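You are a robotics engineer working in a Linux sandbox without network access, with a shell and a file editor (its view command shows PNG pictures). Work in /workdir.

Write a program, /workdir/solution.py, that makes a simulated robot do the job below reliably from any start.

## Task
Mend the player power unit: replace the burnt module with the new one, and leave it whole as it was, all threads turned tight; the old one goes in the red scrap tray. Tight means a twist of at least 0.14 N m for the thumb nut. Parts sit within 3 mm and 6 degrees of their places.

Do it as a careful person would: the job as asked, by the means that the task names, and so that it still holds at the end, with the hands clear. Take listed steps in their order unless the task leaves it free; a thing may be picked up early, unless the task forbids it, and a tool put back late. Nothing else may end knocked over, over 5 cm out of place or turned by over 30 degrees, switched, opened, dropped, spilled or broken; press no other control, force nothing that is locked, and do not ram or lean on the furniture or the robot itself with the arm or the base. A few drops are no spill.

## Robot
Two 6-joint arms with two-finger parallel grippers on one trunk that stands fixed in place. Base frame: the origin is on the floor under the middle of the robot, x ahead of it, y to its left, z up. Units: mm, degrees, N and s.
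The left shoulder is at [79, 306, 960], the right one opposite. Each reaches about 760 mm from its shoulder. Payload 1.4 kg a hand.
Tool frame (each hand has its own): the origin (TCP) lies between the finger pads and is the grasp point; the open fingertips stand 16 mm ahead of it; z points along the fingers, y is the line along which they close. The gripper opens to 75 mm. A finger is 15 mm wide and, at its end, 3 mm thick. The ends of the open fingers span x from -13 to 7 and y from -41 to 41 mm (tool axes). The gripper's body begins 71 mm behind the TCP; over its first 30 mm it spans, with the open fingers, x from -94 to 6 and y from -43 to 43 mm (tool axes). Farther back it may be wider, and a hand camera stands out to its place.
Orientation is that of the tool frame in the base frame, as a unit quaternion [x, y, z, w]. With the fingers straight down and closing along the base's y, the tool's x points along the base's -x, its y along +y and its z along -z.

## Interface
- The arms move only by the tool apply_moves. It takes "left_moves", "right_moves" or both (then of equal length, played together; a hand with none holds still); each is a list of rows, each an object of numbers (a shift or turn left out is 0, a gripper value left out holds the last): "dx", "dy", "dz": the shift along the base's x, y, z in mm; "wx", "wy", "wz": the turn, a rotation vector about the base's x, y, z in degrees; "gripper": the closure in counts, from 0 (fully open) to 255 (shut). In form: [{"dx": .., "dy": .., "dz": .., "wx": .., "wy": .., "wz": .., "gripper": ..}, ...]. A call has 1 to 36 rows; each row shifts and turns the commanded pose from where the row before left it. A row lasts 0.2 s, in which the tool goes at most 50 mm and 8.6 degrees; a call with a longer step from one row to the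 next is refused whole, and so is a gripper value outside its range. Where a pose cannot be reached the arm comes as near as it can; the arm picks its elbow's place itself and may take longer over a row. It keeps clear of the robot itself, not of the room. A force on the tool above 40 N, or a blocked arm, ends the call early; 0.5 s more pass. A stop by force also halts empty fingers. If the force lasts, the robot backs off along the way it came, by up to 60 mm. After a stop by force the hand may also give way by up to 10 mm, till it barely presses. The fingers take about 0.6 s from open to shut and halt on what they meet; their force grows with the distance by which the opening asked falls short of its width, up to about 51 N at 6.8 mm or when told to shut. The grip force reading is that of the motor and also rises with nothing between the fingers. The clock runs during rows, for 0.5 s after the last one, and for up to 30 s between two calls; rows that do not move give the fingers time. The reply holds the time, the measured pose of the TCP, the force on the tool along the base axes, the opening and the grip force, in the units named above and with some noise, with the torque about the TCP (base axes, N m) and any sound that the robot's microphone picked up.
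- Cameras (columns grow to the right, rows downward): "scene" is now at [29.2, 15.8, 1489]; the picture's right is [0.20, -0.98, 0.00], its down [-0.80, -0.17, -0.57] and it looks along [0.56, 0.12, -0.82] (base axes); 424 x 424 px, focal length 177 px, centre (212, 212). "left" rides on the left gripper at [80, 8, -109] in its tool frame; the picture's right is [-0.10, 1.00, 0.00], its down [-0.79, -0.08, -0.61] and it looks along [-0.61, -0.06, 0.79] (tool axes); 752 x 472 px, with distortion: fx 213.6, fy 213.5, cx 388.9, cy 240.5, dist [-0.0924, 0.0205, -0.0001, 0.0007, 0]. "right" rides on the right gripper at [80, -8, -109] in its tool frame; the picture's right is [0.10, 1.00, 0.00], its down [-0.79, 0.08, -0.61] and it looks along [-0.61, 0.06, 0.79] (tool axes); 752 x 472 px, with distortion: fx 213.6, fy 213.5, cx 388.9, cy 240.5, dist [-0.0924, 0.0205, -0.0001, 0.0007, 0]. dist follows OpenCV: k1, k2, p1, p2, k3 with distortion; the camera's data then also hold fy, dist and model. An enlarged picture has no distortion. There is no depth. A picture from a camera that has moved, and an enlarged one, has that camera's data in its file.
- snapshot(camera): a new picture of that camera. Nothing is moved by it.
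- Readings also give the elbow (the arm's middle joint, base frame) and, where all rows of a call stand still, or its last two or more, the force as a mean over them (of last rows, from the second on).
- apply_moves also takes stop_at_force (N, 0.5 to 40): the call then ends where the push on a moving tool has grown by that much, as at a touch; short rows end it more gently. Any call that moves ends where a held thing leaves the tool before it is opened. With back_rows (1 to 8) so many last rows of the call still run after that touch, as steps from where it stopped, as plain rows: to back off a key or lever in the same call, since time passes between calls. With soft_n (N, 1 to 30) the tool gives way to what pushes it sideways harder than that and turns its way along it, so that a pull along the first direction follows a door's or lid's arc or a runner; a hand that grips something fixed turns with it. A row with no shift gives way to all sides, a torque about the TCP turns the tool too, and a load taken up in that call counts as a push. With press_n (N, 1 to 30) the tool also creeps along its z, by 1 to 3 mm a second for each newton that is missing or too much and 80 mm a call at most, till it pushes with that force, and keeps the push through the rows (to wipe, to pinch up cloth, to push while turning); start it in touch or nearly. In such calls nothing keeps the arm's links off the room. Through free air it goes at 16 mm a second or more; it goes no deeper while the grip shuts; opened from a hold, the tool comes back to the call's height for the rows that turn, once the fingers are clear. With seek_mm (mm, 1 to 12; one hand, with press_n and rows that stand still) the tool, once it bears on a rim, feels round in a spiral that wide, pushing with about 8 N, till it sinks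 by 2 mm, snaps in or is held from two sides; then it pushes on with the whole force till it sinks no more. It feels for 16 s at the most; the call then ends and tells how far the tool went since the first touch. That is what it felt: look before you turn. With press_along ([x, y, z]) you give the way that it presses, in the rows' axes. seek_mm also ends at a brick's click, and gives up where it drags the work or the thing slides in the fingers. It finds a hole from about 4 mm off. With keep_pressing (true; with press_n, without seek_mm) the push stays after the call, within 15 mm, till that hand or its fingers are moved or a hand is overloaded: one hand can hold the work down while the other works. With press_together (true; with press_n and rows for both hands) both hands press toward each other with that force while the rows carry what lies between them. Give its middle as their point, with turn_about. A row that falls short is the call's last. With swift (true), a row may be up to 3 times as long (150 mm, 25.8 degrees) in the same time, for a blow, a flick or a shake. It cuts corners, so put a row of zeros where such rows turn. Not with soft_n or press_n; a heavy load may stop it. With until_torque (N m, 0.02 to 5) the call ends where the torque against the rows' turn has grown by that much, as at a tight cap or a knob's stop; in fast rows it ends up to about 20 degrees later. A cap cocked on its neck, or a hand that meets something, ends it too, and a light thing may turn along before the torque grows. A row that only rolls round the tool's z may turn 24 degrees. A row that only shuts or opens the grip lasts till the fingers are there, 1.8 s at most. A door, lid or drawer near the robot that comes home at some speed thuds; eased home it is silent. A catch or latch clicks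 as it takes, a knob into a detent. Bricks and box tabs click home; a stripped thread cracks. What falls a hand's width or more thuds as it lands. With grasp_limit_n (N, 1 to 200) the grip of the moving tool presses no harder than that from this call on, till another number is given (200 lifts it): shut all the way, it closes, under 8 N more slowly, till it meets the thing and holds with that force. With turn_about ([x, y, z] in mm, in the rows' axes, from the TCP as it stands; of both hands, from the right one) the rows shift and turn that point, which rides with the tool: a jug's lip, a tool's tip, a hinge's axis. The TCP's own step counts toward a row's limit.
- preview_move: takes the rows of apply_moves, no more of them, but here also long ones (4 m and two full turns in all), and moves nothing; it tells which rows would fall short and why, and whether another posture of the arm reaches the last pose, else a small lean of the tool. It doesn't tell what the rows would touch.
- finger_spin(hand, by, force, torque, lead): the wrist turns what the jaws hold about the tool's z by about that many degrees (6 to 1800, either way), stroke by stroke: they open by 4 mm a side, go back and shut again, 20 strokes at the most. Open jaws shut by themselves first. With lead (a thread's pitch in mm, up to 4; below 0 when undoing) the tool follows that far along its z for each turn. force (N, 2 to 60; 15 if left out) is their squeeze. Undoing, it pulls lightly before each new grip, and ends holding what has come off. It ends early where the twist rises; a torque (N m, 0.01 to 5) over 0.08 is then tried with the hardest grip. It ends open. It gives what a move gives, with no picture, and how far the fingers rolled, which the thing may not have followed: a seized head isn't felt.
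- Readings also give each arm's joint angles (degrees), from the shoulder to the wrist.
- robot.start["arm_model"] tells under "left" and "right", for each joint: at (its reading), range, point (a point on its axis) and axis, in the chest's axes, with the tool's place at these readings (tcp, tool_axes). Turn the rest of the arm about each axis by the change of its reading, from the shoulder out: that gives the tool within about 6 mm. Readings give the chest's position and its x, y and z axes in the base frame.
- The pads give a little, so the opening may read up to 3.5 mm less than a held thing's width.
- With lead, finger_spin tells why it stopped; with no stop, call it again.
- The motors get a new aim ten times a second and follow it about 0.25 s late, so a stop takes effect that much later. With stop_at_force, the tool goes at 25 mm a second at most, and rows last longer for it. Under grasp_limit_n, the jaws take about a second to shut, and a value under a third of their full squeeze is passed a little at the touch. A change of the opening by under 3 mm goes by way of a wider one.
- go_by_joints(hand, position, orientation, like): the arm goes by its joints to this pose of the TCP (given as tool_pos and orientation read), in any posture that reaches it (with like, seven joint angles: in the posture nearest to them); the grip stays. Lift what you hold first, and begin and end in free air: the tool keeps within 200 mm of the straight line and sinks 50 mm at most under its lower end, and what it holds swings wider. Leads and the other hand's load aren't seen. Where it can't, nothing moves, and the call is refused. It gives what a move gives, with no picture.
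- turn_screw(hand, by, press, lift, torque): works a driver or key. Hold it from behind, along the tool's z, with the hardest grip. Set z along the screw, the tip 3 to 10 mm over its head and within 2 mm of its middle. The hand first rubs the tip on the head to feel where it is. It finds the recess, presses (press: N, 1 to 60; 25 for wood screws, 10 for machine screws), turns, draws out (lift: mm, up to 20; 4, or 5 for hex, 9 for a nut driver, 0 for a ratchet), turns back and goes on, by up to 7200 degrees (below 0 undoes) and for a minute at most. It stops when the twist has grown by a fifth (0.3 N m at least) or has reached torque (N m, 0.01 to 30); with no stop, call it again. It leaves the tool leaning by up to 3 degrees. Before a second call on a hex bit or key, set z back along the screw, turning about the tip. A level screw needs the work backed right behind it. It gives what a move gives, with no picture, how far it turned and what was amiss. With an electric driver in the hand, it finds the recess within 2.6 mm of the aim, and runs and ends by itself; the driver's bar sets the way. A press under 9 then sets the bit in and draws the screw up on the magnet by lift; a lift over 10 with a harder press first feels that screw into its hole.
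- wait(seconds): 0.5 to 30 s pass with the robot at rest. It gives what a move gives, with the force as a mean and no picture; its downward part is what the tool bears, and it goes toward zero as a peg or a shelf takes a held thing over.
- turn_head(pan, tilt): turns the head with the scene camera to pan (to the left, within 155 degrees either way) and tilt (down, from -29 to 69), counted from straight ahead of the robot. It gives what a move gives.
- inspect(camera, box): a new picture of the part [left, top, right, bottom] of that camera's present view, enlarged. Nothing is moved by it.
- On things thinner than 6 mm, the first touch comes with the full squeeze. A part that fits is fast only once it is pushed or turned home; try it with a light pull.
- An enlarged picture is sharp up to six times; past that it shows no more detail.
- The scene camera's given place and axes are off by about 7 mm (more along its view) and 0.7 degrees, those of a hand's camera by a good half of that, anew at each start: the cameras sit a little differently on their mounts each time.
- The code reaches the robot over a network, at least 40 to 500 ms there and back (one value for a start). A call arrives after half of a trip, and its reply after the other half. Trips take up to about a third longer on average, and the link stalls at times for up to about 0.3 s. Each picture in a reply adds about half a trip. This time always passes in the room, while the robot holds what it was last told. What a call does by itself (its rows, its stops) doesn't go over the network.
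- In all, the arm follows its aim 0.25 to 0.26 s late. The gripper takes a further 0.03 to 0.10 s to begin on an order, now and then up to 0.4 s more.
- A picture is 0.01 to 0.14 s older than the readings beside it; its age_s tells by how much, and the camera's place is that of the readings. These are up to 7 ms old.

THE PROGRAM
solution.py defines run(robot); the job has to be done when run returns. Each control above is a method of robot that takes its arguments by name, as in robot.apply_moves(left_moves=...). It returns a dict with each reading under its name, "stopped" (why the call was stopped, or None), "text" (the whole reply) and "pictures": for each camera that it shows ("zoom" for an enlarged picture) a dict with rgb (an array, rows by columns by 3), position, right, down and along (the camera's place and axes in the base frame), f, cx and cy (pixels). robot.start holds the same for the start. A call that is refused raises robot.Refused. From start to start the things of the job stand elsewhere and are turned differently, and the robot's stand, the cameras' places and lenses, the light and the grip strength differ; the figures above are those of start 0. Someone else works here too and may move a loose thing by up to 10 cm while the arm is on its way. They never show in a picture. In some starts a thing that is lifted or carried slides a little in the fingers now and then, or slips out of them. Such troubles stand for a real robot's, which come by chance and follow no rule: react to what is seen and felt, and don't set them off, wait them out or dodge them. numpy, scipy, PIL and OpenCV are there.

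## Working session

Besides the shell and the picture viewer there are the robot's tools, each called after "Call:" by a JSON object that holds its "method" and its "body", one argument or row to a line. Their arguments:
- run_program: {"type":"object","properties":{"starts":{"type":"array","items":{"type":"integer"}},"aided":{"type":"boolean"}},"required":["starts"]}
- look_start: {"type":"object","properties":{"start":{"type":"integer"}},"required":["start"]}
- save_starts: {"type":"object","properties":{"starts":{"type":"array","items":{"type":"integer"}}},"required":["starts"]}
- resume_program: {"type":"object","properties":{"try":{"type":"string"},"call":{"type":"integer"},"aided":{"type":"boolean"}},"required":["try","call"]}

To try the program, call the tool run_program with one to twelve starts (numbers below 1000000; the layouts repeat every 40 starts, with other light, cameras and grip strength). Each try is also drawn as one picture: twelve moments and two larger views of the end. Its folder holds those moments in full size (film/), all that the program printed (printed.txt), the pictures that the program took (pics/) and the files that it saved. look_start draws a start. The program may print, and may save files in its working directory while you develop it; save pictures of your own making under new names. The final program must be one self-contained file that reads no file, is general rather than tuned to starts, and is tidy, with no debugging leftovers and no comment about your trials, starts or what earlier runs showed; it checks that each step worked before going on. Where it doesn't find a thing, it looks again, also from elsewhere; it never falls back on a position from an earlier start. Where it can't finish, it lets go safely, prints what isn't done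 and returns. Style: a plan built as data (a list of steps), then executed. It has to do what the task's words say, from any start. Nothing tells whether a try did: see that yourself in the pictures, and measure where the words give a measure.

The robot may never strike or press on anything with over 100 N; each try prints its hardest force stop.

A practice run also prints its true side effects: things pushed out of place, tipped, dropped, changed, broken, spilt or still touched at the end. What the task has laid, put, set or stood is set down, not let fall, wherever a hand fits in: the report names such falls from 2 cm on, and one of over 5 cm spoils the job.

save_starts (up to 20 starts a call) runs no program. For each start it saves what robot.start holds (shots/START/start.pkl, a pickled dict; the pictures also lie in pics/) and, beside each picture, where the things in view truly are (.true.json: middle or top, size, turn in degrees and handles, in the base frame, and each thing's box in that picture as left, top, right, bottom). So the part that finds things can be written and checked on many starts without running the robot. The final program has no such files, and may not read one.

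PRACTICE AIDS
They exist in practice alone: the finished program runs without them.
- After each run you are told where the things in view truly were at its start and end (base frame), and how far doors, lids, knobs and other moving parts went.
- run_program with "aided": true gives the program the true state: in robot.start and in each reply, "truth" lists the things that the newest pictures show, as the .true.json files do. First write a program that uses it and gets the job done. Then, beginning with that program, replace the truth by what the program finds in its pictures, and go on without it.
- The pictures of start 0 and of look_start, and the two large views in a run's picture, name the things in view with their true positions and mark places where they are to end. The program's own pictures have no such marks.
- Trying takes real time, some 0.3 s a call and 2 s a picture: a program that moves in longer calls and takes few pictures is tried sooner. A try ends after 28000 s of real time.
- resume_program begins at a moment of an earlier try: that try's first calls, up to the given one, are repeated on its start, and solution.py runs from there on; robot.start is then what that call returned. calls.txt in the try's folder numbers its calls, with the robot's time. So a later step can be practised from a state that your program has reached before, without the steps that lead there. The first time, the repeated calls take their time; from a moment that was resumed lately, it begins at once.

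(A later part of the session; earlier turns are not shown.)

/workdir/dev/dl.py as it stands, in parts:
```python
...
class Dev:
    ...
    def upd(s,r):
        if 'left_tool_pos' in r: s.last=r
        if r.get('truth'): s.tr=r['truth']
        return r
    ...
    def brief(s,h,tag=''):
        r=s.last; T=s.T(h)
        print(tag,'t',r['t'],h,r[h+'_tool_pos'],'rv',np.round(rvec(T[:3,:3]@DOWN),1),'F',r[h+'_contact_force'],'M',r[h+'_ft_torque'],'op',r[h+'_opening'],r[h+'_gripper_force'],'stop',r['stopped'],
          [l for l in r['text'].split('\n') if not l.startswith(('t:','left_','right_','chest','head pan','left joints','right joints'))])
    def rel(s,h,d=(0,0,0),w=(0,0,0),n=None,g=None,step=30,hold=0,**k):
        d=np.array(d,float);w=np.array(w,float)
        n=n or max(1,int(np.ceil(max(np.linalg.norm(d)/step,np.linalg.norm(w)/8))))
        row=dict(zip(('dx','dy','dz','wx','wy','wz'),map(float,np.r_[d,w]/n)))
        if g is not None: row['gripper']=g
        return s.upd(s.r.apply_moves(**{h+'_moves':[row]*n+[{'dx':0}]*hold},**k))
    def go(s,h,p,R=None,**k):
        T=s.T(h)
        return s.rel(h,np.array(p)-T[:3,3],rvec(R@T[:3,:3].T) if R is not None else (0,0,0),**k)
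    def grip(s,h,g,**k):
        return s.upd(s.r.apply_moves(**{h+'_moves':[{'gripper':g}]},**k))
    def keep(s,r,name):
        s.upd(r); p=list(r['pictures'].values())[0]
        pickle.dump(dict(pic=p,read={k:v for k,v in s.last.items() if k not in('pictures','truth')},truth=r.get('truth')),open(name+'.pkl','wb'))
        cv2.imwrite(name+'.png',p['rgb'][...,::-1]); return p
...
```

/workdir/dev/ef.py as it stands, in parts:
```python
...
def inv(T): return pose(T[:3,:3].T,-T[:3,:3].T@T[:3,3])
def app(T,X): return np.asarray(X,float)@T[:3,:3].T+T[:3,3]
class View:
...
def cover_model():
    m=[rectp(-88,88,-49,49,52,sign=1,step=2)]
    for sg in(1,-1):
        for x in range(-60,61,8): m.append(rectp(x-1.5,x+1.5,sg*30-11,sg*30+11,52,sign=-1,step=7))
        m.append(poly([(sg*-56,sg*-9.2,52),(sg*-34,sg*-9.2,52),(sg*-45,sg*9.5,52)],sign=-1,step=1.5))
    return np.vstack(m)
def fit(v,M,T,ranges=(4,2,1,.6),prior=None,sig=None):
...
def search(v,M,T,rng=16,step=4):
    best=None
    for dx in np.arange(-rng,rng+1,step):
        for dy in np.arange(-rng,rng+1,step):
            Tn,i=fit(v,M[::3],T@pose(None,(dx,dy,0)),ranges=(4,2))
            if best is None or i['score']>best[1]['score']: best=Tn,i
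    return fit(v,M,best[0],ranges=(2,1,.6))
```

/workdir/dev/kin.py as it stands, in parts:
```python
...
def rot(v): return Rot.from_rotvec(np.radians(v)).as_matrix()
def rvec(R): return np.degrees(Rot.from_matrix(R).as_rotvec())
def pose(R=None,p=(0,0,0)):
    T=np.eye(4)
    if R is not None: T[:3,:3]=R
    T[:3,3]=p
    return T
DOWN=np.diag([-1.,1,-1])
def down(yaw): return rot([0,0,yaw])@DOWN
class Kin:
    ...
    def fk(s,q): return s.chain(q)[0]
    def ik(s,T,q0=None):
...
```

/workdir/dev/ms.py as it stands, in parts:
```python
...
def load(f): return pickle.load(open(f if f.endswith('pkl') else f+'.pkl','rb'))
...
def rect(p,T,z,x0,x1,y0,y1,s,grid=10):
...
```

View /workdir/v.png

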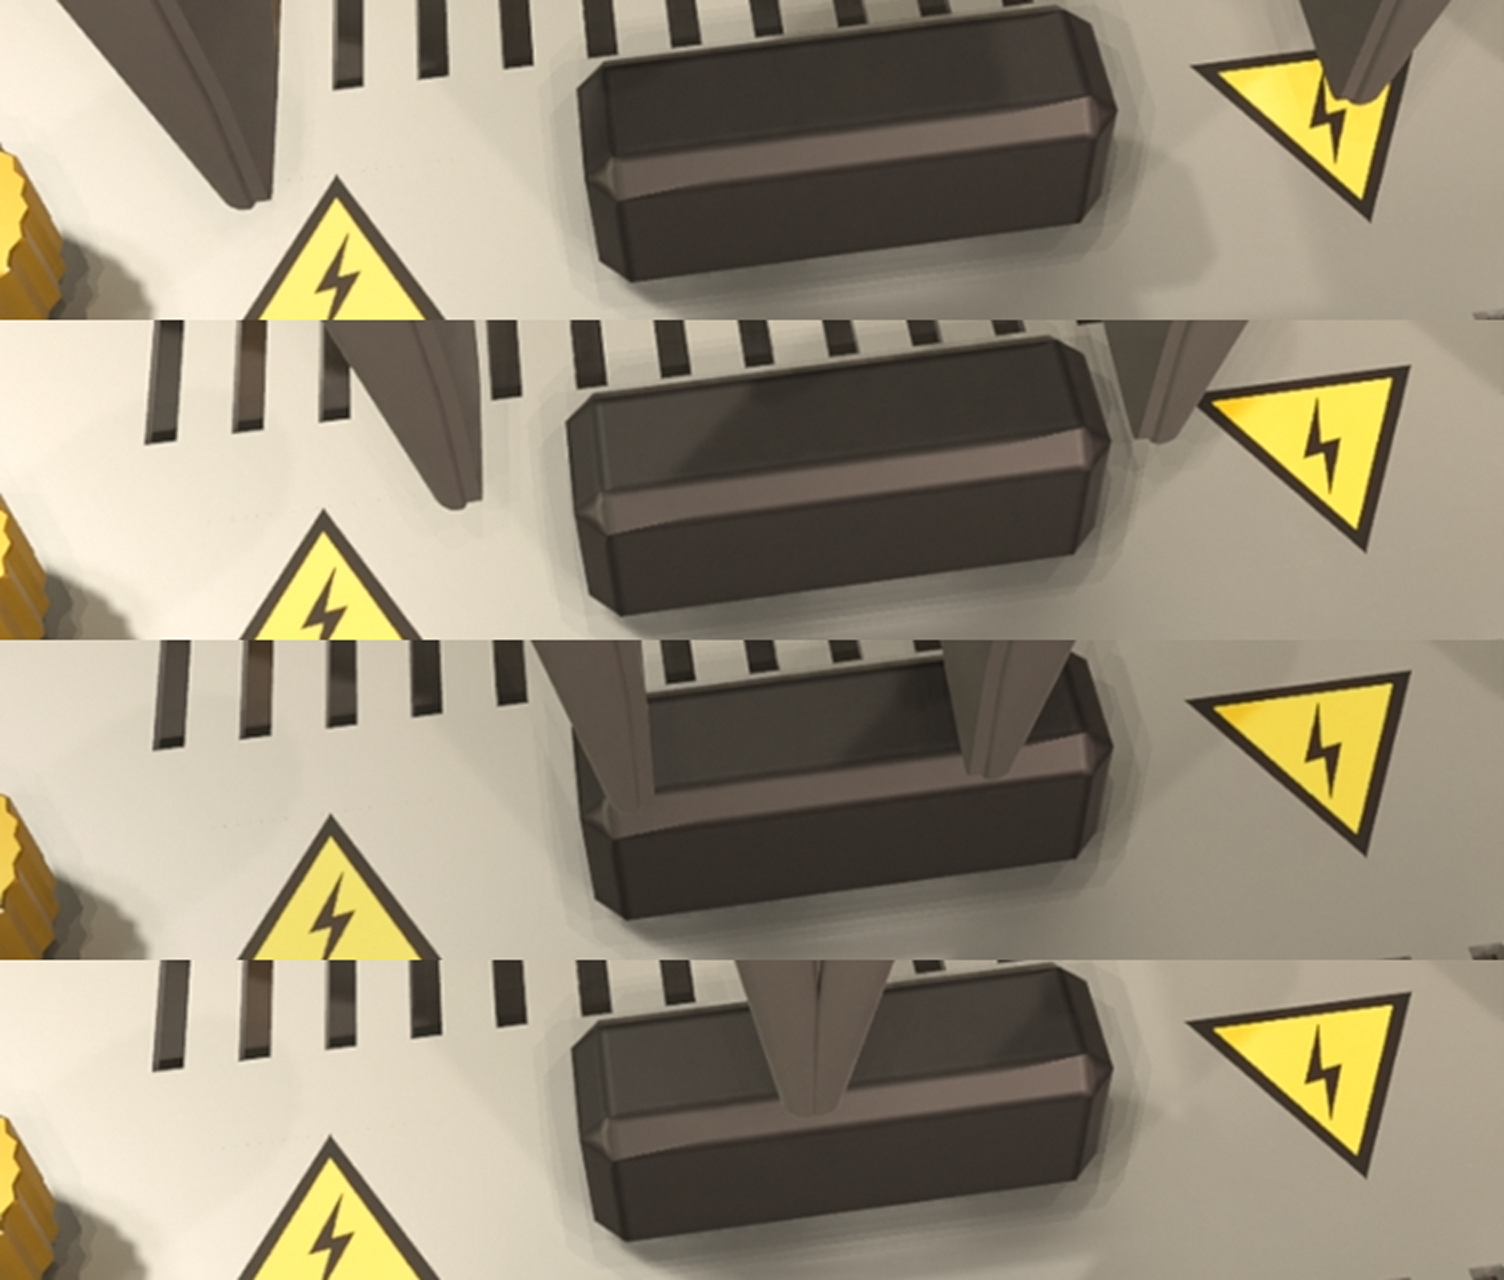

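```bash
cd /workdir/dev; cat > t6.py <<'E'
from ef import *
np.set_printoptions(suppress=True,precision=2,linewidth=150)
def tool(r): return pose(Rot.from_quat(r['left_orientation']).as_matrix(),r['left_tool_pos'])
ims=[]
for f in ('../runs/007_start27/f0','../runs/006_start27/z2'):
  d=load(f); p=d['pic']; p['cx']-=.5;p['cy']-=.5
  C=pose(rot([-28.42,-31.39,91.82]),(80.3,7.9,-109.3))@pose(None,(3.1,.2,3.9))
  P=pose(np.array([[1,0,0],[0,0,-1],[0,-1,0.]]).T*[1,1,-1],(0,0,0))
  for sg in (1,-1):
    Pm=pose(np.array([[1,0,0],[0,0,-1],[0,1,0.]]).T,(0,sg*37.55,0))
    ims.append(cv2.convertScaleAbs(rect(p,inv(C)@Pm,0,-35,15,-25,30,7,grid=5),alpha=1.6))
cv2.imwrite('../v.png',np.hstack(ims))
E
python3 t6.py
```

```text
(no output)
```

View /workdir/v.png

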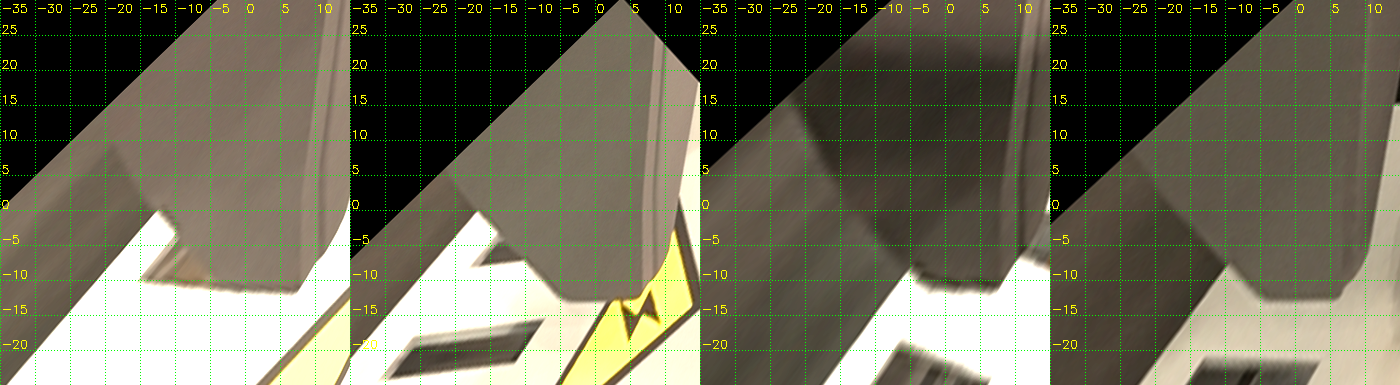

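```bash
cd /workdir/dev; cat > ../solution.py <<'E'
import sys; sys.path.insert(0,'/workdir/dev')
from dl import *
def run(robot):
    d=Dev(robot); h='left'; rng=np.random.default_rng(0); log=[]
    C=d.T(h)
    def mv(dp,w=(0,0,0),**k):
        nonlocal C
        d.rel(h,dp,w,**k); C=pose(rot(w)@C[:3,:3],C[:3,3]+dp); log.append((C.copy(),d.T(h),d.last[h+'_joint angles'],np.array(dp,float),d.last['t']))
    mv(np.array([440,294,880])-C[:3,3],(0,0,20))
    for s in (20,5,2):
        for i in range(12):
            p=np.array([440,294,880])+rng.uniform(-s,s,3); mv(p-C[:3,3])
    for i in range(3):
        d.upd(robot.wait(seconds=1)); log.append((C.copy(),d.T(h),d.last[h+'_joint angles'],np.zeros(3),d.last['t']))
    for i in range(8):
        p=np.array([440,294,880])+rng.uniform(-10,10,3); mv(p-C[:3,3],step=1.5)
    for i in range(8):
        p=np.array([440,294,880])+rng.uniform(-3,3,3); dp=p-C[:3,3]
        rows=[dict(zip(('dx','dy','dz'),map(float,dp)))]
        seq=[0,3,-2.2,1.6,-1.1,.7,0]
        for a,b in zip(seq,seq[1:]): rows.append(dict(dx=(b-a)*.7,dy=b-a,dz=(b-a)*.7))
        d.upd(robot.apply_moves(left_moves=rows)); C=pose(C[:3,:3],p); log.append((C.copy(),d.T(h),d.last[h+'_joint angles'],dp,d.last['t']))
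    pickle.dump(log,open('log.pkl','wb'))
E
cat > t7.py <<'E'
from ef import *
import sys,glob
np.set_printoptions(suppress=True,precision=2,linewidth=170,sign=' ',floatmode='fixed')
st=pickle.load(open('../shots/27/start.pkl','rb')); k=Kin(st,'left'); log=pickle.load(open(sorted(glob.glob('../runs/*/log.pkl'))[-1],'rb'))
q0=None
for C,T,q,dp,t in log:
    q=np.array(q)[k.J]; qc=k.ik(C,q)[0]; qm=k.ik(T,q)[0]
    print(T[:3,3]-C[:3,3],'lag',qm-qc,'dq',np.round(qc-q0,1) if q0 is not None else ''); q0=qc
E
```

```text
(no output)
```

Call:
{"method": "run_program", "body": {
  "starts": [27],
  "aided": true
}}

```text
start 27: the program ran to its end; ended at 73 s after 56 calls; force stops 0; side effects: none; picture: runs/008_start27/film.png
truly, at the start (base frame, mm): power unit case middle [451.0, 294.0, 780.0], turned -70.0 degrees; vented cover middle [451.0, 294.0, 793.0], turned -70.0 degrees; new module middle [464.0, 141.0, 757.0], turned 73.0 degrees; thumb nut middle [424.0, 367.0, 809.0], turned -70.0 degrees; thumb nut middle [477.0, 221.0, 809.0], turned -70.0 degrees; red scrap tray top [397.0, -35.0, 754.0], turned 7.0 degrees; scrap tray middle [397.0, -35.0, 760.0], turned 7.0 degrees; parts pad middle [515.0, -55.0, 754.0], turned -90.0 degrees; power unit leaflet middle [420.0, -326.0, 883.0], turned -92.0 degrees
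truly, at the end (base frame, mm): power unit case middle [451.0, 294.0, 780.0], turned -70.0 degrees; vented cover middle [451.0, 294.0, 793.0], turned -70.0 degrees; new module middle [464.0, 141.0, 757.0], turned 73.0 degrees; thumb nut middle [424.0, 367.0, 809.0], turned -70.0 degrees; thumb nut middle [477.0, 221.0, 809.0], turned -70.0 degrees; red scrap tray top [397.0, -35.0, 754.0], turned 7.0 degrees; scrap tray middle [397.0, -35.0, 760.0], turned 7.0 degrees; player front panel middle [722.0, 172.0, 789.0], turned -5.0 degrees; parts pad middle [515.0, -55.0, 754.0], turned -90.0 degrees; steel rule middle [761.0, 278.0, 751.0], turned -172.0 degrees; large cross screwdriver middle [674.0, 126.0, 795.0], turned -178.0 degrees; tweezers leg middle [764.0, 409.0, 755.0], turned to -0.0 degrees (shut 0.0, open 4.0); player top cover middle [737.0, 80.0, 765.0], turned -95.0 degrees; red test probe middle [796.0, 354.0, 755.0], turned -155.0 degrees; meter dial middle [824.0, 241.0, 797.0], turned to 90.0 degrees (shut 0.0, open 180.0); black test probe middle [802.0, 335.0, 755.0], turned -155.0 degrees
truly, parts that move: tweezers leg turns from 0 (shut) to 4 (open) degrees: -0 at the start, -0 to -0 on the way, -0 at the end; meter dial turns from 0 (shut) to 180 (open) degrees: 90 at the start, 90 to 90 on the way, 90 at the end
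```

```bash
cd /workdir/dev; python3 t7.py
```

```text
[-2.50  1.00 -0.60] lag [-0.18 -0.24  0.58 -0.05 -0.11 -0.26] dq 
[-0.98  1.21  0.86] lag [-0.23 -0.22  0.19  0.08 -0.19 -0.31] dq [ 1.20  2.30  0.50 -2.80 -0.00  1.20]
[ 1.14 -0.83 -3.71] lag [ 0.09  0.49  0.11 -0.53 -0.08  0.12] dq [-3.10 -7.40  3.80  3.60  0.00 -3.10]
[-1.17  1.02 -0.54] lag [-0.18 -0.05  0.25 -0.01 -0.09 -0.15] dq [ 0.60  6.10 -6.30  0.20 -0.00  0.60]
[-2.30  0.57  0.39] lag [-0.15 -0.26  0.41  0.14 -0.11  0.02] dq [-0.40  4.30 -2.20 -2.10  0.00 -0.40]
[-1.20  0.46 -5.29] lag [-0.11  0.47  0.53 -0.48 -0.17 -0.19] dq [ 4.10 -2.20 -3.00  5.20 -0.00  4.10]
[ 0.57 -1.43 -2.96] lag [ 0.15  0.67 -0.30  0.04 -0.12  0.20] dq [-4.60 -6.00 11.50 -5.50  0.00 -4.60]
[ 1.01  1.29  2.27] lag [-0.22 -0.20 -0.26  0.16 -0.14 -0.30] dq [ 2.50  2.20  1.30 -3.50 -0.00  2.50]
[-1.07 -1.72 -4.49] lag [ 0.22  0.74  0.02  0.01 -0.07  0.14] dq [-1.40 -3.00 -1.00  4.00  0.00 -1.40]
[-1.02  1.65  0.61] lag [-0.23 -0.42  0.52 -0.25 -0.04 -0.31] dq [ 1.60  3.90 -9.60  5.60 -0.00  1.60]
[-2.93 -0.32 -0.22] lag [-0.01 -0.28  0.61  0.09 -0.13 -0.09] dq [-1.50  4.20 -3.80 -0.40  0.00 -1.50]
[-1.04  2.54 -3.90] lag [-0.36  0.78 -0.25  0.23 -0.07 -0.44] dq [ 1.50 -1.90  8.00 -6.10 -0.00  1.50]
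[-1.46 -0.51 -3.91] lag [ 0.01  0.41  0.33 -0.22 -0.15 -0.07] dq [-0.70 -0.10 -1.50  1.60  0.00 -0.70]
[ 1.94 -0.69 -1.94] lag [ 0.08  0.38 -0.19 -0.35 -0.05  0.13] dq [-0.40 -2.70  1.60  1.00  0.00 -0.40]
[ 0.12  0.78 -1.02] lag [-0.15  0.49 -0.49  0.40 -0.13 -0.23] dq [ 0.40 -0.00  1.40 -1.40 -0.00  0.40]
[-1.94  2.02 -1.02] lag [-0.33 -0.09  0.44 -0.06 -0.11 -0.29] dq [ 0.30  0.50 -1.00  0.50 -0.00  0.30]
[ 0.30  0.93  0.67] lag [-0.17 -0.25  0.21 -0.25 -0.14 -0.25] dq [ 0.20  0.60 -1.50  0.90  0.00  0.20]
[-0.44 -1.63 -3.37] lag [ 0.16  0.70 -0.23  0.16 -0.17  0.08] dq [-0.80 -1.90  2.80 -0.80  0.00 -0.80]
[-0.19 -1.16  0.21] lag [ 0.12  0.11 -0.20  0.26 -0.10  0.15] dq [-0.10  0.70  0.50 -1.20 -0.00 -0.10]
[-1.06  2.20 -1.00] lag [-0.35  0.11  0.11  0.07 -0.11 -0.30] dq [ 1.00 -0.00 -0.90  0.90 -0.00  1.00]
[-1.76  0.99  0.38] lag [-0.22 -0.37  0.54 -0.12 -0.19 -0.18] dq [-0.10  1.30 -1.20 -0.10  0.00 -0.10]
[-0.05  1.31 -1.91] lag [-0.18  0.52 -0.34  0.23 -0.02 -0.26] dq [ 0.00 -0.90  1.40 -0.50 -0.00  0.00]
[-1.30  1.01 -4.12] lag [-0.20  0.44  0.34 -0.26 -0.15 -0.17] dq [-0.10  0.10 -1.50  1.40  0.00 -0.10]
[ 0.30 -1.22 -2.45] lag [ 0.11  0.60 -0.32  0.13 -0.13  0.15] dq [-0.90 -0.70  1.80 -1.10  0.00 -0.90]
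[-0.65  1.01 -3.67] lag [-0.19  0.57  0.03 -0.08 -0.15 -0.27] dq [ 0.40 -0.50 -0.50  1.00 -0.00  0.40]
[-0.96  0.58  1.50] lag [-0.10 -0.33  0.19  0.10 -0.06 -0.18] dq [-0.10  1.10 -0.70 -0.30  0.00 -0.10]
[-0.60  1.22 -0.48] lag [-0.19 -0.15  0.35 -0.24 -0.06 -0.26] dq [ 0.20 -0.10 -0.30  0.40 -0.00  0.20]
[-0.60  1.86  0.27] lag [-0.27 -0.18  0.23 -0.09 -0.06 -0.35] dq [ 0.10  0.50 -0.60  0.10  0.00  0.10]
[ 1.01  1.48  0.36] lag [-0.22  0.06 -0.21 -0.01 -0.05 -0.18] dq [-0.00 -0.40  0.70 -0.20  0.00 -0.00]
[ 0.04  0.76 -0.54] lag [-0.15  0.22 -0.20  0.15 -0.10 -0.11] dq [-0.10 -0.10  0.20 -0.10 -0.00 -0.10]
[-1.33  2.14 -0.22] lag [-0.34 -0.10  0.26  0.03 -0.10 -0.30] dq [ 0.30  0.50 -0.80  0.30 -0.00  0.30]
[ 0.09  0.93  2.04] lag [-0.16 -0.24 -0.10  0.18 -0.05  0.01] dq [-0.50  0.20  0.40 -0.60  0.00 -0.50]
[-0.75 -0.02 -1.43] lag [-0.04  0.08  0.24 -0.14 -0.10  0.01] dq [-0.00 -0.20 -0.50  0.70 -0.00 -0.00]
[-0.30 -0.49 -2.66] lag [ 0.02  0.48 -0.08  0.01 -0.13 -0.06] dq [-0.00 -0.60  1.10 -0.50  0.00 -0.00]
[-2.19  1.08 -0.13] lag [-0.20 -0.08  0.24  0.24 -0.13 -0.28] dq [ 0.30  0.70 -0.60 -0.10 -0.00  0.30]
[-1.71  0.61 -0.46] lag [-0.14 -0.07  0.28  0.08 -0.11 -0.10] dq [-0.20 -0.00 -0.00  0.00  0.00 -0.20]
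[-0.76  1.33 -2.12] lag [-0.22  0.24  0.16 -0.11 -0.11 -0.30] dq [ 0.30 -0.40  0.00  0.40 -0.00  0.30]
[-0.66  1.43 -2.22] lag [-0.23  0.27  0.13 -0.11 -0.11 -0.31] dq [-0.00 -0.00  0.00 -0.00 -0.00 -0.00]
[-0.56  1.43 -2.22] lag [-0.23  0.29  0.10 -0.10 -0.11 -0.31] dq [ 0.00  0.00 -0.00  0.00 -0.00  0.00]
[-0.56  1.43 -2.12] lag [-0.23  0.29  0.08 -0.08 -0.11 -0.31] dq [ 0.00  0.00  0.00  0.00  0.00  0.00]
[-0.31 -0.54 -1.79] lag [ 0.03  0.43 -0.19  0.17 -0.13 -0.05] dq [-0.70 -2.10  3.30 -1.20  0.00 -0.70]
[ 0.53  0.22  1.78] lag [-0.04 -0.14 -0.22  0.20 -0.05 -0.12] dq [ 0.00  0.60  1.80 -2.40 -0.00  0.00]
[-0.56  1.34 -0.18] lag [-0.19 -0.27  0.46 -0.35 -0.05 -0.27] dq [ 0.60  2.40 -8.20  5.80 -0.00  0.60]
[-1.12 -1.73 -3.13] lag [ 0.18  0.45  0.12 -0.04 -0.15  0.10] dq [-1.00 -2.30  7.70 -5.40  0.00 -0.90]
[-1.39  0.79 -3.42] lag [-0.15  0.15  0.61 -0.46 -0.12 -0.23] dq [ 1.20  0.30 -4.60  4.40 -0.00  1.20]
[-0.54  0.52  2.67] lag [-0.12 -0.55  0.23  0.03 -0.14 -0.20] dq [ 0.50  1.70  0.60 -2.30 -0.00  0.50]
[-1.16  1.08 -0.39] lag [-0.16 -0.29  0.56 -0.32 -0.06 -0.24] dq [ 0.10  1.60 -2.20  0.50 -0.00  0.10]
[ 0.23 -0.92 -2.68] lag [ 0.10  0.37  0.05 -0.25 -0.10  0.02] dq [-1.00 -3.20  3.30 -0.10  0.00 -1.00]
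[-0.16  0.74  0.37] lag [-0.12 -0.09  0.06 -0.01 -0.06 -0.20] dq [ 0.20  1.50 -1.90  0.40 -0.00  0.20]
[-1.08  0.39 -2.56] lag [-0.06  0.32  0.15 -0.05 -0.02 -0.14] dq [-0.20 -0.60  0.60  0.10  0.00 -0.20]
[-0.55  1.28 -0.32] lag [-0.24 -0.05  0.17 -0.07 -0.19 -0.32] dq [ 0.40  0.80 -1.20  0.40 -0.00  0.40]
[-1.16  0.61 -2.17] lag [-0.10  0.28  0.13  0.02 -0.02 -0.06] dq [-0.40 -0.40  1.20 -0.80  0.00 -0.40]
[-0.94  0.14 -2.56] lag [-0.02  0.24  0.26 -0.19 -0.00 -0.09] dq [-0.10 -0.20  0.50 -0.30  0.00 -0.10]
[ 0.06  0.41 -0.58] lag [-0.13  0.09 -0.00 -0.05 -0.19 -0.10] dq [ 0.40  0.30 -1.60  1.30 -0.00  0.40]
[-1.16  0.81 -2.47] lag [-0.18  0.39  0.04  0.08 -0.15 -0.14] dq [ 0.00 -0.90  2.50 -1.60 -0.00  0.00]
[ 0.08  0.26  0.88] lag [-0.06 -0.07 -0.09  0.12 -0.06 -0.03] dq [ 0.10  0.70 -2.00  1.30  0.00  0.10]
```

```bash
cd /workdir/dev; cat > dl2.py <<'E'
"""exploration helpers with the joint-offset filter"""
from dl import *
from ef import *
np.set_printoptions(suppress=True,precision=2,linewidth=150)
MOUNT={'left':pose(rot([-28.42,-31.39,91.82]),(80.3,7.9,-109.3))}
class X(Dev):
    def __init__(s,robot,start,U,off,state=None):
        super().__init__(robot); s.h='left'; s.k=Kin(start,'left'); s.U=U; s.mount=MOUNT['left']@pose(None,off)
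        s.x=np.zeros(9); s.P=np.diag([2.]*6+[5.]*3)**2; s.qo=None; s.M=cover_model()
        if state: s.x,s.P=pickle.load(open(state,'rb'))
    def store(s,f='/workdir/dev/state.pkl'): pickle.dump((s.x,s.P),open(f,'wb'))
    def q(s,Tr=None): return s.k.ik(s.T(s.h) if Tr is None else Tr,np.array(s.last[s.h+'_joint angles'])[s.k.J])[0]
    def true(s,q=None,x=None):
        x=s.x if x is None else x; q=s.q() if q is None else q
        return pose(None,x[6:])@s.k.fk(q+x[:6])
    def toread(s,T):
        q,e=s.k.ik(pose(None,-s.x[6:])@T,s.q()+s.x[:6])
        if e>1: print('IK miss',e)
        return s.k.fk(q-s.x[:6])
    def to(s,T,tol=None,**k):
        Tr=s.toread(T); s.go(s.h,Tr[:3,3],Tr[:3,:3],**k)
        for i in range(6 if tol else 0):
            e=Tr[:3,3]-s.T(s.h)[:3,3]
            if np.hypot(*e[:2])<tol and abs(e[2])<1.5*tol: break
            s.rel(s.h,e*.9)
    def look(s,p,half,name):
        C=s.true()@s.mount; c=app(inv(C),p); x=c[:2]/c[2]; r2=x@x
        uv=x*(1-.0924*r2+.0205*r2*r2)*213.6+[388.9,240.5]; a=max(40,half*213.6/c[2])
        r=s.r.inspect(camera=s.h,box=[int(b) for b in (max(0,uv[0]-a*1.59),max(0,uv[1]-a),min(752,uv[0]+a*1.59),min(472,uv[1]+a))])
        v=View(s.keep(r,name)); v.q=s.q(v.pose@inv(MOUNT['left'])); v.C=s.true(v.q)@s.mount
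        dd=load(name); dd['C']=v.C; pickle.dump(dd,open(name+'.pkl','wb'))
        return v
    def update(s,v,T):
        Z=s.U@inv(T)@inv(s.mount)
        if s.qo is not None:
            dq=np.abs(v.q-s.qo); s.P=s.P+np.diag(np.r_[.05+.008*dq.max()*np.ones(6),[.3]*3])**2
        s.qo=v.q; x0=s.x.copy()
        def res(x):
            F=s.true(v.q,x); return np.r_[Z[:3,3]-F[:3,3],rvec(Z[:3,:3]@F[:3,:3].T)]
        print('innov',res(x0))
        for i in range(3):
            r=res(s.x); H=np.stack([(r-res(s.x+e*.01))/.01 for e in np.eye(9)],1)
            K=s.P@H.T@np.linalg.inv(H@s.P@H.T+np.diag([.2]*3+[.15]*3)**2); s.x=x0+K@(r+H@(s.x-x0))
        s.P=(np.eye(9)-K@H)@s.P; v.C=s.true(v.q)@s.mount
    def fix(s,name,wide=False,M=None,half=70,at=(0,0,52)):
        v=s.look(app(s.U,at),half,name); M=s.M if M is None else M
        T,i=search(v,M,inv(v.C)@s.U,rng=18,step=6) if wide else fit(v,M,inv(v.C)@s.U,ranges=(3,2,1,.6))
        print(name,'score',round(i['score'],2),end=' '); s.update(v,T)
        dd=load(name); dd['C']=v.C; pickle.dump(dd,open(name+'.pkl','wb')); return v
    def at(s,p,yaw): return pose(down(yaw),app(s.U,p))
    def where(s,tag=''):
        T=inv(s.U)@s.true(); print(tag,'tcp in unit',T[:3,3],rvec(T[:3,:3]@DOWN),end=' | '); s.brief(s.h)
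    def tell(s,*names):
        for t in s.tr:
            if any(n in t['name'] for n in names): print('   ',t['name'],t.get('centre'),t.get('size'),t.get('yaw'),t.get('tilt'),t.get('foot_top_z'),{k:v for k,v in t.items() if k not in('name','centre','size','yaw','tilt','foot_top_z')})
def G(mm): return int(round(255*(1-mm/75)))
def make(robot,state=None): return X(robot,pickle.load(open('/workdir/shots/27/start.pkl','rb')),pose(rot([0,0,-70]),(450.7,294,750)),(3.1,.2,3.9),state)
E
cat > ../solution.py <<'E'
import sys; sys.path.insert(0,'/workdir/dev')
from dl2 import *
def run(robot):
    d=make(robot); h='left'
    d.to(d.at((0,0,150),20)); d.fix('a',wide=True)
    d.to(d.at((-78,0,100),20),g=G(40)); d.fix('b')
    d.to(d.at((-78,0,70),20),tol=.7); d.fix('c'); d.where()
    d.to(d.at((-78,0,70),20),tol=.7); d.where(); d.look(app(d.U,(-78,0,60)),25,'d')
    d.store()
    for i in range(3):
        r=d.upd(robot.finger_spin(hand=h,by=-360,force=30,lead=-1.5)); d.where(); d.fix(f'e{i}'); d.tell('nut','case')
        print(r['text'][-300:])
    d.store()
E
```

```text
(no output)
```

Call:
{"method": "run_program", "body": {
  "starts": [27],
  "aided": true
}}

```text
start 27: the program ran to its end; ended at 117 s after 16 calls; force stops 0; side effects: none; picture: runs/009_start27/film.png
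truly, at the start (base frame, mm): power unit case middle [451.0, 294.0, 780.0], turned -70.0 degrees; vented cover middle [451.0, 294.0, 793.0], turned -70.0 degrees; new module middle [464.0, 141.0, 757.0], turned 73.0 degrees; thumb nut middle [424.0, 367.0, 809.0], turned -70.0 degrees; thumb nut middle [477.0, 221.0, 809.0], turned -70.0 degrees; red scrap tray top [397.0, -35.0, 754.0], turned 7.0 degrees; scrap tray middle [397.0, -35.0, 760.0], turned 7.0 degrees; parts pad middle [515.0, -55.0, 754.0], turned -90.0 degrees; power unit leaflet middle [420.0, -326.0, 883.0], turned -92.0 degrees
truly, at the end (base frame, mm): power unit case middle [450.0, 294.0, 780.0], turned -70.0 degrees; heat sink middle [438.0, 311.0, 781.0], turned -70.0 degrees; vented cover middle [450.0, 294.0, 793.0], turned -70.0 degrees; new module middle [464.0, 141.0, 757.0], turned 73.0 degrees; thumb nut middle [423.0, 367.0, 811.0], turned -92.0 degrees; thumb nut middle [477.0, 221.0, 809.0], turned -70.0 degrees; red scrap tray top [397.0, -35.0, 754.0], turned 7.0 degrees; scrap tray middle [397.0, -35.0, 760.0], turned 7.0 degrees; parts pad middle [515.0, -55.0, 754.0], turned -90.0 degrees; tweezers leg middle [764.0, 409.0, 755.0], turned to -0.0 degrees (shut 0.0, open 4.0); steel rule middle [761.0, 278.0, 751.0], turned -172.0 degrees; player front panel middle [722.0, 172.0, 789.0], turned -5.0 degrees; desoldering pump middle [720.0, 578.0, 759.0], turned -34.0 degrees; red test probe middle [796.0, 354.0, 755.0], turned -155.0 degrees; large cross screwdriver middle [674.0, 126.0, 795.0], turned -178.0 degrees; black test probe middle [802.0, 335.0, 755.0], turned -155.0 degrees
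truly, parts that move: tweezers leg turns from 0 (shut) to 4 (open) degrees: -0 at the start, -0 to -0 on the way, -0 at the end; meter dial turns from 0 (shut) to 180 (open) degrees: 90 at the start, 90 to 90 on the way, 90 at the end
39.9 0.0 stop None []
 tcp in unit [-77.62   2.1   73.42] [-0.44 -0.17 87.23] |  t 41.3 left [425.4, 367.4, 827.5] rv [-2.5  1.6 19.7] F [1.4, 0.1, -0.2] M [-0.03, 0.02, 0.0] op 32.9 0.1 stop None ['fingers rolled: -360.0', 'strokes: 4']
e0 score 0.83 innov [-0.11  0.06 -0.12 -0.06 -0.02  0.02]
    power unit case [451.0, 294.0, 780.0] [176.0, 92.0, 61.0] -70.0 0 [750.0, 811.0] {}
    thumb nut [424.0, 367.0, 810.0] [22.0, 21.0, 14.0] -73.0 0 [803.0, 817.0] {}
    thumb nut [477.0, 221.0, 809.0] [22.0, 21.0, 14.0] -70.0 0 [802.0, 816.0] {}
_opening: 75.1
right_gripper_force: 0.0
right_joint angles: [51.7, 32.7, 0.0, 63.6, 83.8, 89.9, 51.5]
right_elbow: [159.5, -170.3, 1181.4]
chest position: [0.1, -0.1, 960.1]
chest axes: [[1.0, 0.0, 0.0], [0.0, 1.0, 0.0], [0.0, 0.0, 1.0]]
head pan, tilt: [21.7, 59.1]
fingers rolled: -360.0
strokes: 4
 tcp in unit [-77.38   1.2   76.22] [ 0.29 -1.   85.28] |  t 75.0 left [424.7, 366.8, 830.3] rv [-2.4  0.6 17.7] F [-0.5, 0.7, -0.6] M [0.03, -0.03, 0.0] op 33.0 0.1 stop None ['fingers rolled: -360.0', 'strokes: 4']
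e1 score 0.84 innov [ 1.01  0.7   0.24 -0.03 -0.03 -0.23]
    power unit case [450.0, 294.0, 780.0] [176.0, 92.0, 61.0] -70.0 0 [750.0, 811.0] {}
    thumb nut [423.0, 367.0, 811.0] [22.0, 21.0, 14.0] -76.0 0 [804.0, 818.0] {}
    thumb nut [477.0, 221.0, 809.0] [22.0, 21.0, 14.0] -70.0 0 [802.0, 816.0] {}
_opening: 75.1
right_gripper_force: 0.1
right_joint angles: [51.7, 32.7, 0.0, 63.6, 83.8, 89.9, 51.5]
right_elbow: [159.5, -170.3, 1181.4]
chest position: [0.1, -0.1, 960.1]
chest axes: [[1.0, 0.0, 0.0], [0.0, 1.0, 0.0], [0.0, 0.0, 1.0]]
head pan, tilt: [21.7, 59.1]
fingers rolled: -360.0
strokes: 4
 tcp in unit [-78.4    3.1   79.93] [ 0.72 -1.55 83.81] |  t 116.8 left [425.2, 367.8, 833.7] rv [-2.4  0.  16.3] F [-0.7, -0.6, 0.8] M [-0.04, 0.0, 0.02] op 32.9 0.1 stop None ['fingers rolled: -360.0', 'strokes: 4']
e2 score 0.84 innov [ 0.25 -0.87  0.04 -0.05  0.07 -0.26]
    power unit case [450.0, 294.0, 780.0] [176.0, 92.0, 61.0] -70.0 0 [750.0, 811.0] {}
    thumb nut [423.0, 367.0, 811.0] [22.0, 21.0, 14.0] -92.0 0 [804.0, 818.0] {}
    thumb nut [477.0, 221.0, 809.0] [22.0, 21.0, 14.0] -70.0 0 [802.0, 816.0] {}
_opening: 75.1
right_gripper_force: 0.0
right_joint angles: [51.7, 32.7, 0.0, 63.6, 83.8, 89.9, 51.5]
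right_elbow: [159.5, -170.3, 1181.4]
chest position: [0.1, -0.1, 960.1]
chest axes: [[1.0, 0.0, 0.0], [0.0, 1.0, 0.0], [0.0, 0.0, 1.0]]
head pan, tilt: [21.7, 59.1]
fingers rolled: -360.0
strokes: 4
```

```bash
cd /workdir/dev; head -8 ../runs/009_start27/printed.txt | cut -c1-250; cp state.pkl s009.pkl; cat > ../solution.py <<'E'
import sys; sys.path.insert(0,'/workdir/dev')
from dl2 import *
import time
def run(robot):
    d=make(robot,'/workdir/dev/s009.pkl'); h='left'
    for i in range(5):
        t0=time.time()
        d.to(d.at((-78,0,72+i*2),20),tol=.7); d.where()
        r=d.upd(robot.finger_spin(hand=h,by=-1080,force=20,lead=-.7)); d.where(); print(time.time()-t0); d.fix(f'e{i}'); d.tell('nut','case')
        if r['left_gripper_force']>3: break
    d.look(app(d.U,(-78,0,60)),25,'d')
    d.store()
E
```

```text
a score 0.93 innov [ 0.92  1.27 -3.38  2.23 -1.5  -2.18]
b score 0.9 innov [-0.06 -1.44 -0.51 -0.09 -0.08 -0.16]
c score 0.81 innov [ 0.1  -0.78 -0.22 -0.06 -0.1  -0.1 ]
 tcp in unit [-77.35  -0.34  69.36] [ 0.29 -0.18 89.81] |  t 4.8 left [423.3, 366.3, 823.4] rv [-2.   1.3 22.3] F [0.2, 0.2, 0.7] M [0.04, 0.01, -0.01] op 39.9 0.3 stop None []
 tcp in unit [-78.25   0.41  69.7 ] [-0.24 -0.08 89.91] |  t 7.4 left [423.7, 367.4, 823.8] rv [-2.3  1.6 22.4] F [-0.4, -0.3, 0.9] M [0.02, -0.03, 0.03] op 39.9 0.0 stop None []
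 tcp in unit [-77.62   2.1   73.42] [-0.44 -0.17 87.23] |  t 41.3 left [425.4, 367.4, 827.5] rv [-2.5  1.6 19.7] F [1.4, 0.1, -0.2] M [-0.03, 0.02, 0.0] op 32.9 0.1 stop None ['fingers rolled: -360.0', 'strokes: 4']
e0 score 0.83 innov [-0.11  0.06 -0.12 -0.06 -0.02  0.02]
    power unit case [451.0, 294.0, 780.0] [176.0, 92.0, 61.0] -70.0 0 [750.0, 811.0] {}
```

Call:
{"method": "resume_program", "body": {
  "try": "runs/009_start27",
  "call": 16,
  "aided": true
}}

```text
start 27: the program ran to its end; ended at 483 s after 24 calls; force stops 0; side effects: none; picture: runs/010_start27/film.png
truly, at the start (base frame, mm): power unit case middle [451.0, 294.0, 780.0], turned -70.0 degrees; vented cover middle [451.0, 294.0, 793.0], turned -70.0 degrees; new module middle [464.0, 141.0, 757.0], turned 73.0 degrees; thumb nut middle [424.0, 367.0, 809.0], turned -70.0 degrees; thumb nut middle [477.0, 221.0, 809.0], turned -70.0 degrees; red scrap tray top [397.0, -35.0, 754.0], turned 7.0 degrees; scrap tray middle [397.0, -35.0, 760.0], turned 7.0 degrees; parts pad middle [515.0, -55.0, 754.0], turned -90.0 degrees; power unit leaflet middle [420.0, -326.0, 883.0], turned -92.0 degrees
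truly, at the end (base frame, mm): power unit case middle [450.0, 295.0, 780.0], turned -69.0 degrees; vented cover middle [450.0, 295.0, 793.0], turned -69.0 degrees; new module middle [464.0, 141.0, 757.0], turned 73.0 degrees; thumb nut middle [422.0, 367.0, 814.0], turned -35.0 degrees; thumb nut middle [477.0, 222.0, 809.0], turned -69.0 degrees; red scrap tray top [397.0, -35.0, 754.0], turned 7.0 degrees; scrap tray middle [397.0, -35.0, 760.0], turned 7.0 degrees; parts pad middle [515.0, -55.0, 754.0], turned -90.0 degrees; tweezers leg middle [764.0, 409.0, 755.0], turned to -0.0 degrees (shut 0.0, open 4.0); steel rule middle [761.0, 278.0, 751.0], turned -172.0 degrees; player front panel middle [722.0, 172.0, 789.0], turned -5.0 degrees; desoldering pump middle [720.0, 578.0, 759.0], turned -34.0 degrees; red test probe middle [796.0, 354.0, 755.0], turned -155.0 degrees; large cross screwdriver middle [674.0, 126.0, 795.0], turned -178.0 degrees; black test probe middle [802.0, 335.0, 755.0], turned -155.0 degrees; red test lead middle [816.0, 345.0, 763.0]
truly, parts that move: tweezers leg turns from 0 (shut) to 4 (open) degrees: -0 at the start, -0 to -0 on the way, -0 at the end; meter dial turns from 0 (shut) to 180 (open) degrees: 90 at the start, 90 to 90 on the way, 90 at the end
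57
e1 score 0.96 innov [-0.27  0.11 -0.04 -0.36  0.01 -0.43]
    power unit case [450.0, 294.0, 780.0] [176.0, 92.0, 61.0] -69.0 0 [750.0, 811.0] {}
    thumb nut [422.0, 367.0, 814.0] [22.0, 21.0, 14.0] 84.0 0 [807.0, 821.0] {}
    thumb nut [477.0, 222.0, 809.0] [22.0, 21.0, 14.0] -69.0 0 [802.0, 816.0] {}
 tcp in unit [-78.07   0.04  75.89] [ 0.09  0.01 90.24] |  t 247.8 left [423.0, 366.7, 830.1] rv [-1.8  1.5 23.1] F [0.6, -0.1, 1.0] M [-0.01, 0.03, 0.05] op 34.1 0.1 stop None []
 tcp in unit [-80.43   1.51  84.08] [  0.1   -1.16 177.93] |  t 320.2 left [424.3, 369.0, 838.2] rv [ -1.1   2.  110.8] F [-0.3, 0.4, -0.2] M [0.0, -0.03, 0.03] op 33.2 0.0 stop None ['fingers rolled: -810.0', 'strokes: 6']
62.26172971725464
e2 score 0.96 innov [ 0.01 -0.34  0.03 -0.23 -0.04 -0.29]
    power unit case [450.0, 295.0, 780.0] [176.0, 92.0, 61.0] -69.0 0 [750.0, 811.0] {}
    thumb nut [421.0, 367.0, 814.0] [22.0, 21.0, 14.0] -178.0 0 [807.0, 821.0] {}
    thumb nut [477.0, 222.0, 809.0] [22.0, 21.0, 14.0] -69.0 0 [802.0, 816.0] {}
 tcp in unit [-77.83   0.63  78.27] [-0.12 -0.27 90.24] |  t 323.9 left [423.6, 367.0, 832.5] rv [-2.1  1.4 23.2] F [-0.2, 0.1, 0.1] M [-0.03, 0.04, 0.04] op 33.2 0.1 stop None []
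 tcp in unit [-79.96   0.23  82.99] [ -0.02  -0.51 178.49] |  t 401.2 left [423.3, 368.4, 837.1] rv [ -0.8   2.4 111.4] F [0.1, 0.7, -0.5] M [-0.01, -0.04, -0.01] op 33.2 0.0 stop None ['fingers rolled: -810.0', 'strokes: 6']
64.06551122665405
e3 score 0.95 innov [ 0.18  0.03 -0.13 -0.14 -0.08 -0.26]
    power unit case [450.0, 295.0, 780.0] [176.0, 92.0, 61.0] -69.0 0 [750.0, 811.0] {}
    thumb nut [421.0, 367.0, 814.0] [22.0, 21.0, 14.0] -106.0 0 [807.0, 821.0] {}
    thumb nut [477.0, 222.0, 809.0] [22.0, 21.0, 14.0] -69.0 0 [802.0, 816.0] {}
 tcp in unit [-78.37  -0.27  80.52] [-0.08 -0.42 90.49] |  t 405.8 left [422.4, 367.1, 834.9] rv [-2.1  1.3 23.5] F [0.8, -0.1, 0.0] M [0.0, 0.0, 0.0] op 33.2 0.0 stop None []
 tcp in unit [-79.74  -0.01  82.92] [  0.08  -1.06 177.58] |  t 482.3 left [423.0, 368.1, 837.1] rv [ -0.9   2.  110.6] F [0.2, -0.1, 0.1] M [0.02, -0.01, -0.01] op 33.2 0.0 stop None ['fingers rolled: -810.0', 'strokes: 6']
70.8446216583252
e4 score 0.96 innov [-0.52  0.28 -0.04 -0.12 -0.01  0.17]
    power unit case [450.0, 295.0, 780.0] [176.0, 92.0, 61.0] -69.0 0 [750.0, 811.0] {}
    thumb nut [422.0, 367.0, 814.0] [22.0, 21.0, 14.0] -35.0 0 [807.0, 821.0] {}
    thumb nut [477.0, 222.0, 809.0] [22.0, 21.0, 14.0] -69.0 0 [802.0, 816.0] {}
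```

```bash
cd /workdir; d=$(ls -d runs/*|tail -1); cut -c1-330 $d/printed.txt | head -12
```

```text
 tcp in unit [-78.22   0.18  72.8 ] [ 0.33 -0.1  89.71] |  t 111.9 left [422.5, 367.4, 826.7] rv [-1.8  1.4 22.4] F [0.5, 0.8, 0.5] M [0.0, 0.0, -0.05] op 34.0 0.0 stop None []
 tcp in unit [-77.1   -0.66  75.61] [  1.    -0.16 177.29] |  t 175.9 left [423.8, 367.5, 829.8] rv [ -0.1   2.4 109.9] F [0.8, -0.1, 0.4] M [0.04, 0.01, -0.02] op 33.3 0.1 stop None ['fingers rolled: -810.0', 'strokes: 6']
62.26902890205383
e0 score 0.94 innov [ 0.43  2.85 -0.07 -0.39  0.05 -0.4 ]
    power unit case [450.0, 294.0, 780.0] [176.0, 92.0, 61.0] -69.0 0 [750.0, 811.0] {}
    thumb nut [422.0, 367.0, 813.0] [22.0, 21.0, 14.0] 1.0 0 [806.0, 820.0] {}
    thumb nut [477.0, 222.0, 809.0] [22.0, 21.0, 14.0] -69.0 0 [802.0, 816.0] {}
 tcp in unit [-78.26  -0.07  74.06] [-0.02 -0.12 90.37] |  t 180.3 left [422.6, 366.9, 828.2] rv [-2.1  1.5 23.1] F [0.9, -0.7, 1.5] M [0.0, 0.0, 0.02] op 33.3 0.0 stop None []
 tcp in unit [-79.67   1.17  82.19] [  1.08  -0.24 176.92] |  t 243.4 left [424.0, 368.2, 836.3] rv [ -0.1   2.3 109.6] F [0.6, 0.3, -0.4] M [0.02, 0.0, 0.0] op 34.1 0.1 stop None ['fingers rolled: -810.0', 'strokes: 6']
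51.17120909690857
e1 score 0.96 innov [-0.27  0.11 -0.04 -0.36  0.01 -0.43]
    power unit case [450.0, 294.0, 780.0] [176.0, 92.0, 61.0] -69.0 0 [750.0, 811.0] {}
```

```bash
cd /workdir/dev; cat >> dl2.py <<'E'
def rows_between(poses):
    out=[]
    for A,B in zip(poses,poses[1:]):
        out.append(dict(zip(('dx','dy','dz','wx','wy','wz'),map(float,np.r_[B[:3,3]-A[:3,3],rvec(B[:3,:3]@A[:3,:3].T)]))))
    return out
def arc(d,p,y0,y1,dz=0,step=22):
    n=int(np.ceil(abs(y1-y0)/step)); q=d.q()+d.x[:6]; P=[]
    for i in range(n+1):
        T=d.at(np.array(p)+[0,0,dz*i/n],y0+(y1-y0)*i/n); q,e=d.k.ik(pose(None,-d.x[6:])@T,q); P.append(d.k.fk(q-d.x[:6]))
    return P
def stroke(d,p,y0,y1,dz,grip=19.5):
    A=arc(d,p,y0,y1,dz); B=arc(d,np.array(p)+[0,0,dz],y1,y0)
    rows=[{'gripper':G(grip)}]+rows_between(A)+[{'dx':0},{'gripper':G(31)}]+rows_between(B)
    return d.upd(d.r.apply_moves(left_moves=rows,swift=True))
E
cat > ../solution.py <<'E'
import sys; sys.path.insert(0,'/workdir/dev')
from dl2 import *
import time
def run(robot):
    d=make(robot); h='left'
    d.to(d.at((0,0,150),20)); d.fix('a',wide=True)
    for sg in (-1,1):
        y0=-100 if sg<0 else -110
        d.to(d.at((sg*78,0,100),y0),g=G(40)); d.fix('b')
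        d.to(d.at((sg*78,0,70),y0),tol=.7); d.fix('c'); 
        z=70
        for i in range(12):
            t0=time.time()
            d.to(d.at((sg*78,0,z),y0),tol=1)
            stroke(d,(sg*78,0,z),y0,y0+210,.45); z+=.45
            d.where(f'{time.time()-t0:.1f}')
            if i%4==3: d.fix(f'e{sg}_{i}'); d.tell('nut','case')
        d.to(d.at((sg*78,0,z),y0),tol=1); d.grip(h,G(19)); d.where()
        d.rel(h,(0,0,25),n=5); d.where(); d.fix(f'f{sg}'); d.tell('nut','case')
        d.to(d.at((sg*78,0,110),0))
        p=np.array([330,330+sg*-40,0])
        d.to(pose(down(0),p+[0,0,860]));d.to(pose(down(0),p+[0,0,775]),tol=1); d.look(p+[0,0,760],30,f'g{sg}'); d.tell('nut')
        d.rel(h,(0,0,-14),n=7,stop_at_force=3); d.where('down'); d.look(p+[0,0,760],30,f'h{sg}'); d.tell('nut')
        d.grip(h,G(40)); d.rel(h,(0,0,100)); 
    d.to(d.at((0,0,130),20)); d.fix('i'); d.tell('nut','case')
    d.store()
E
```

```text
(no output)
```

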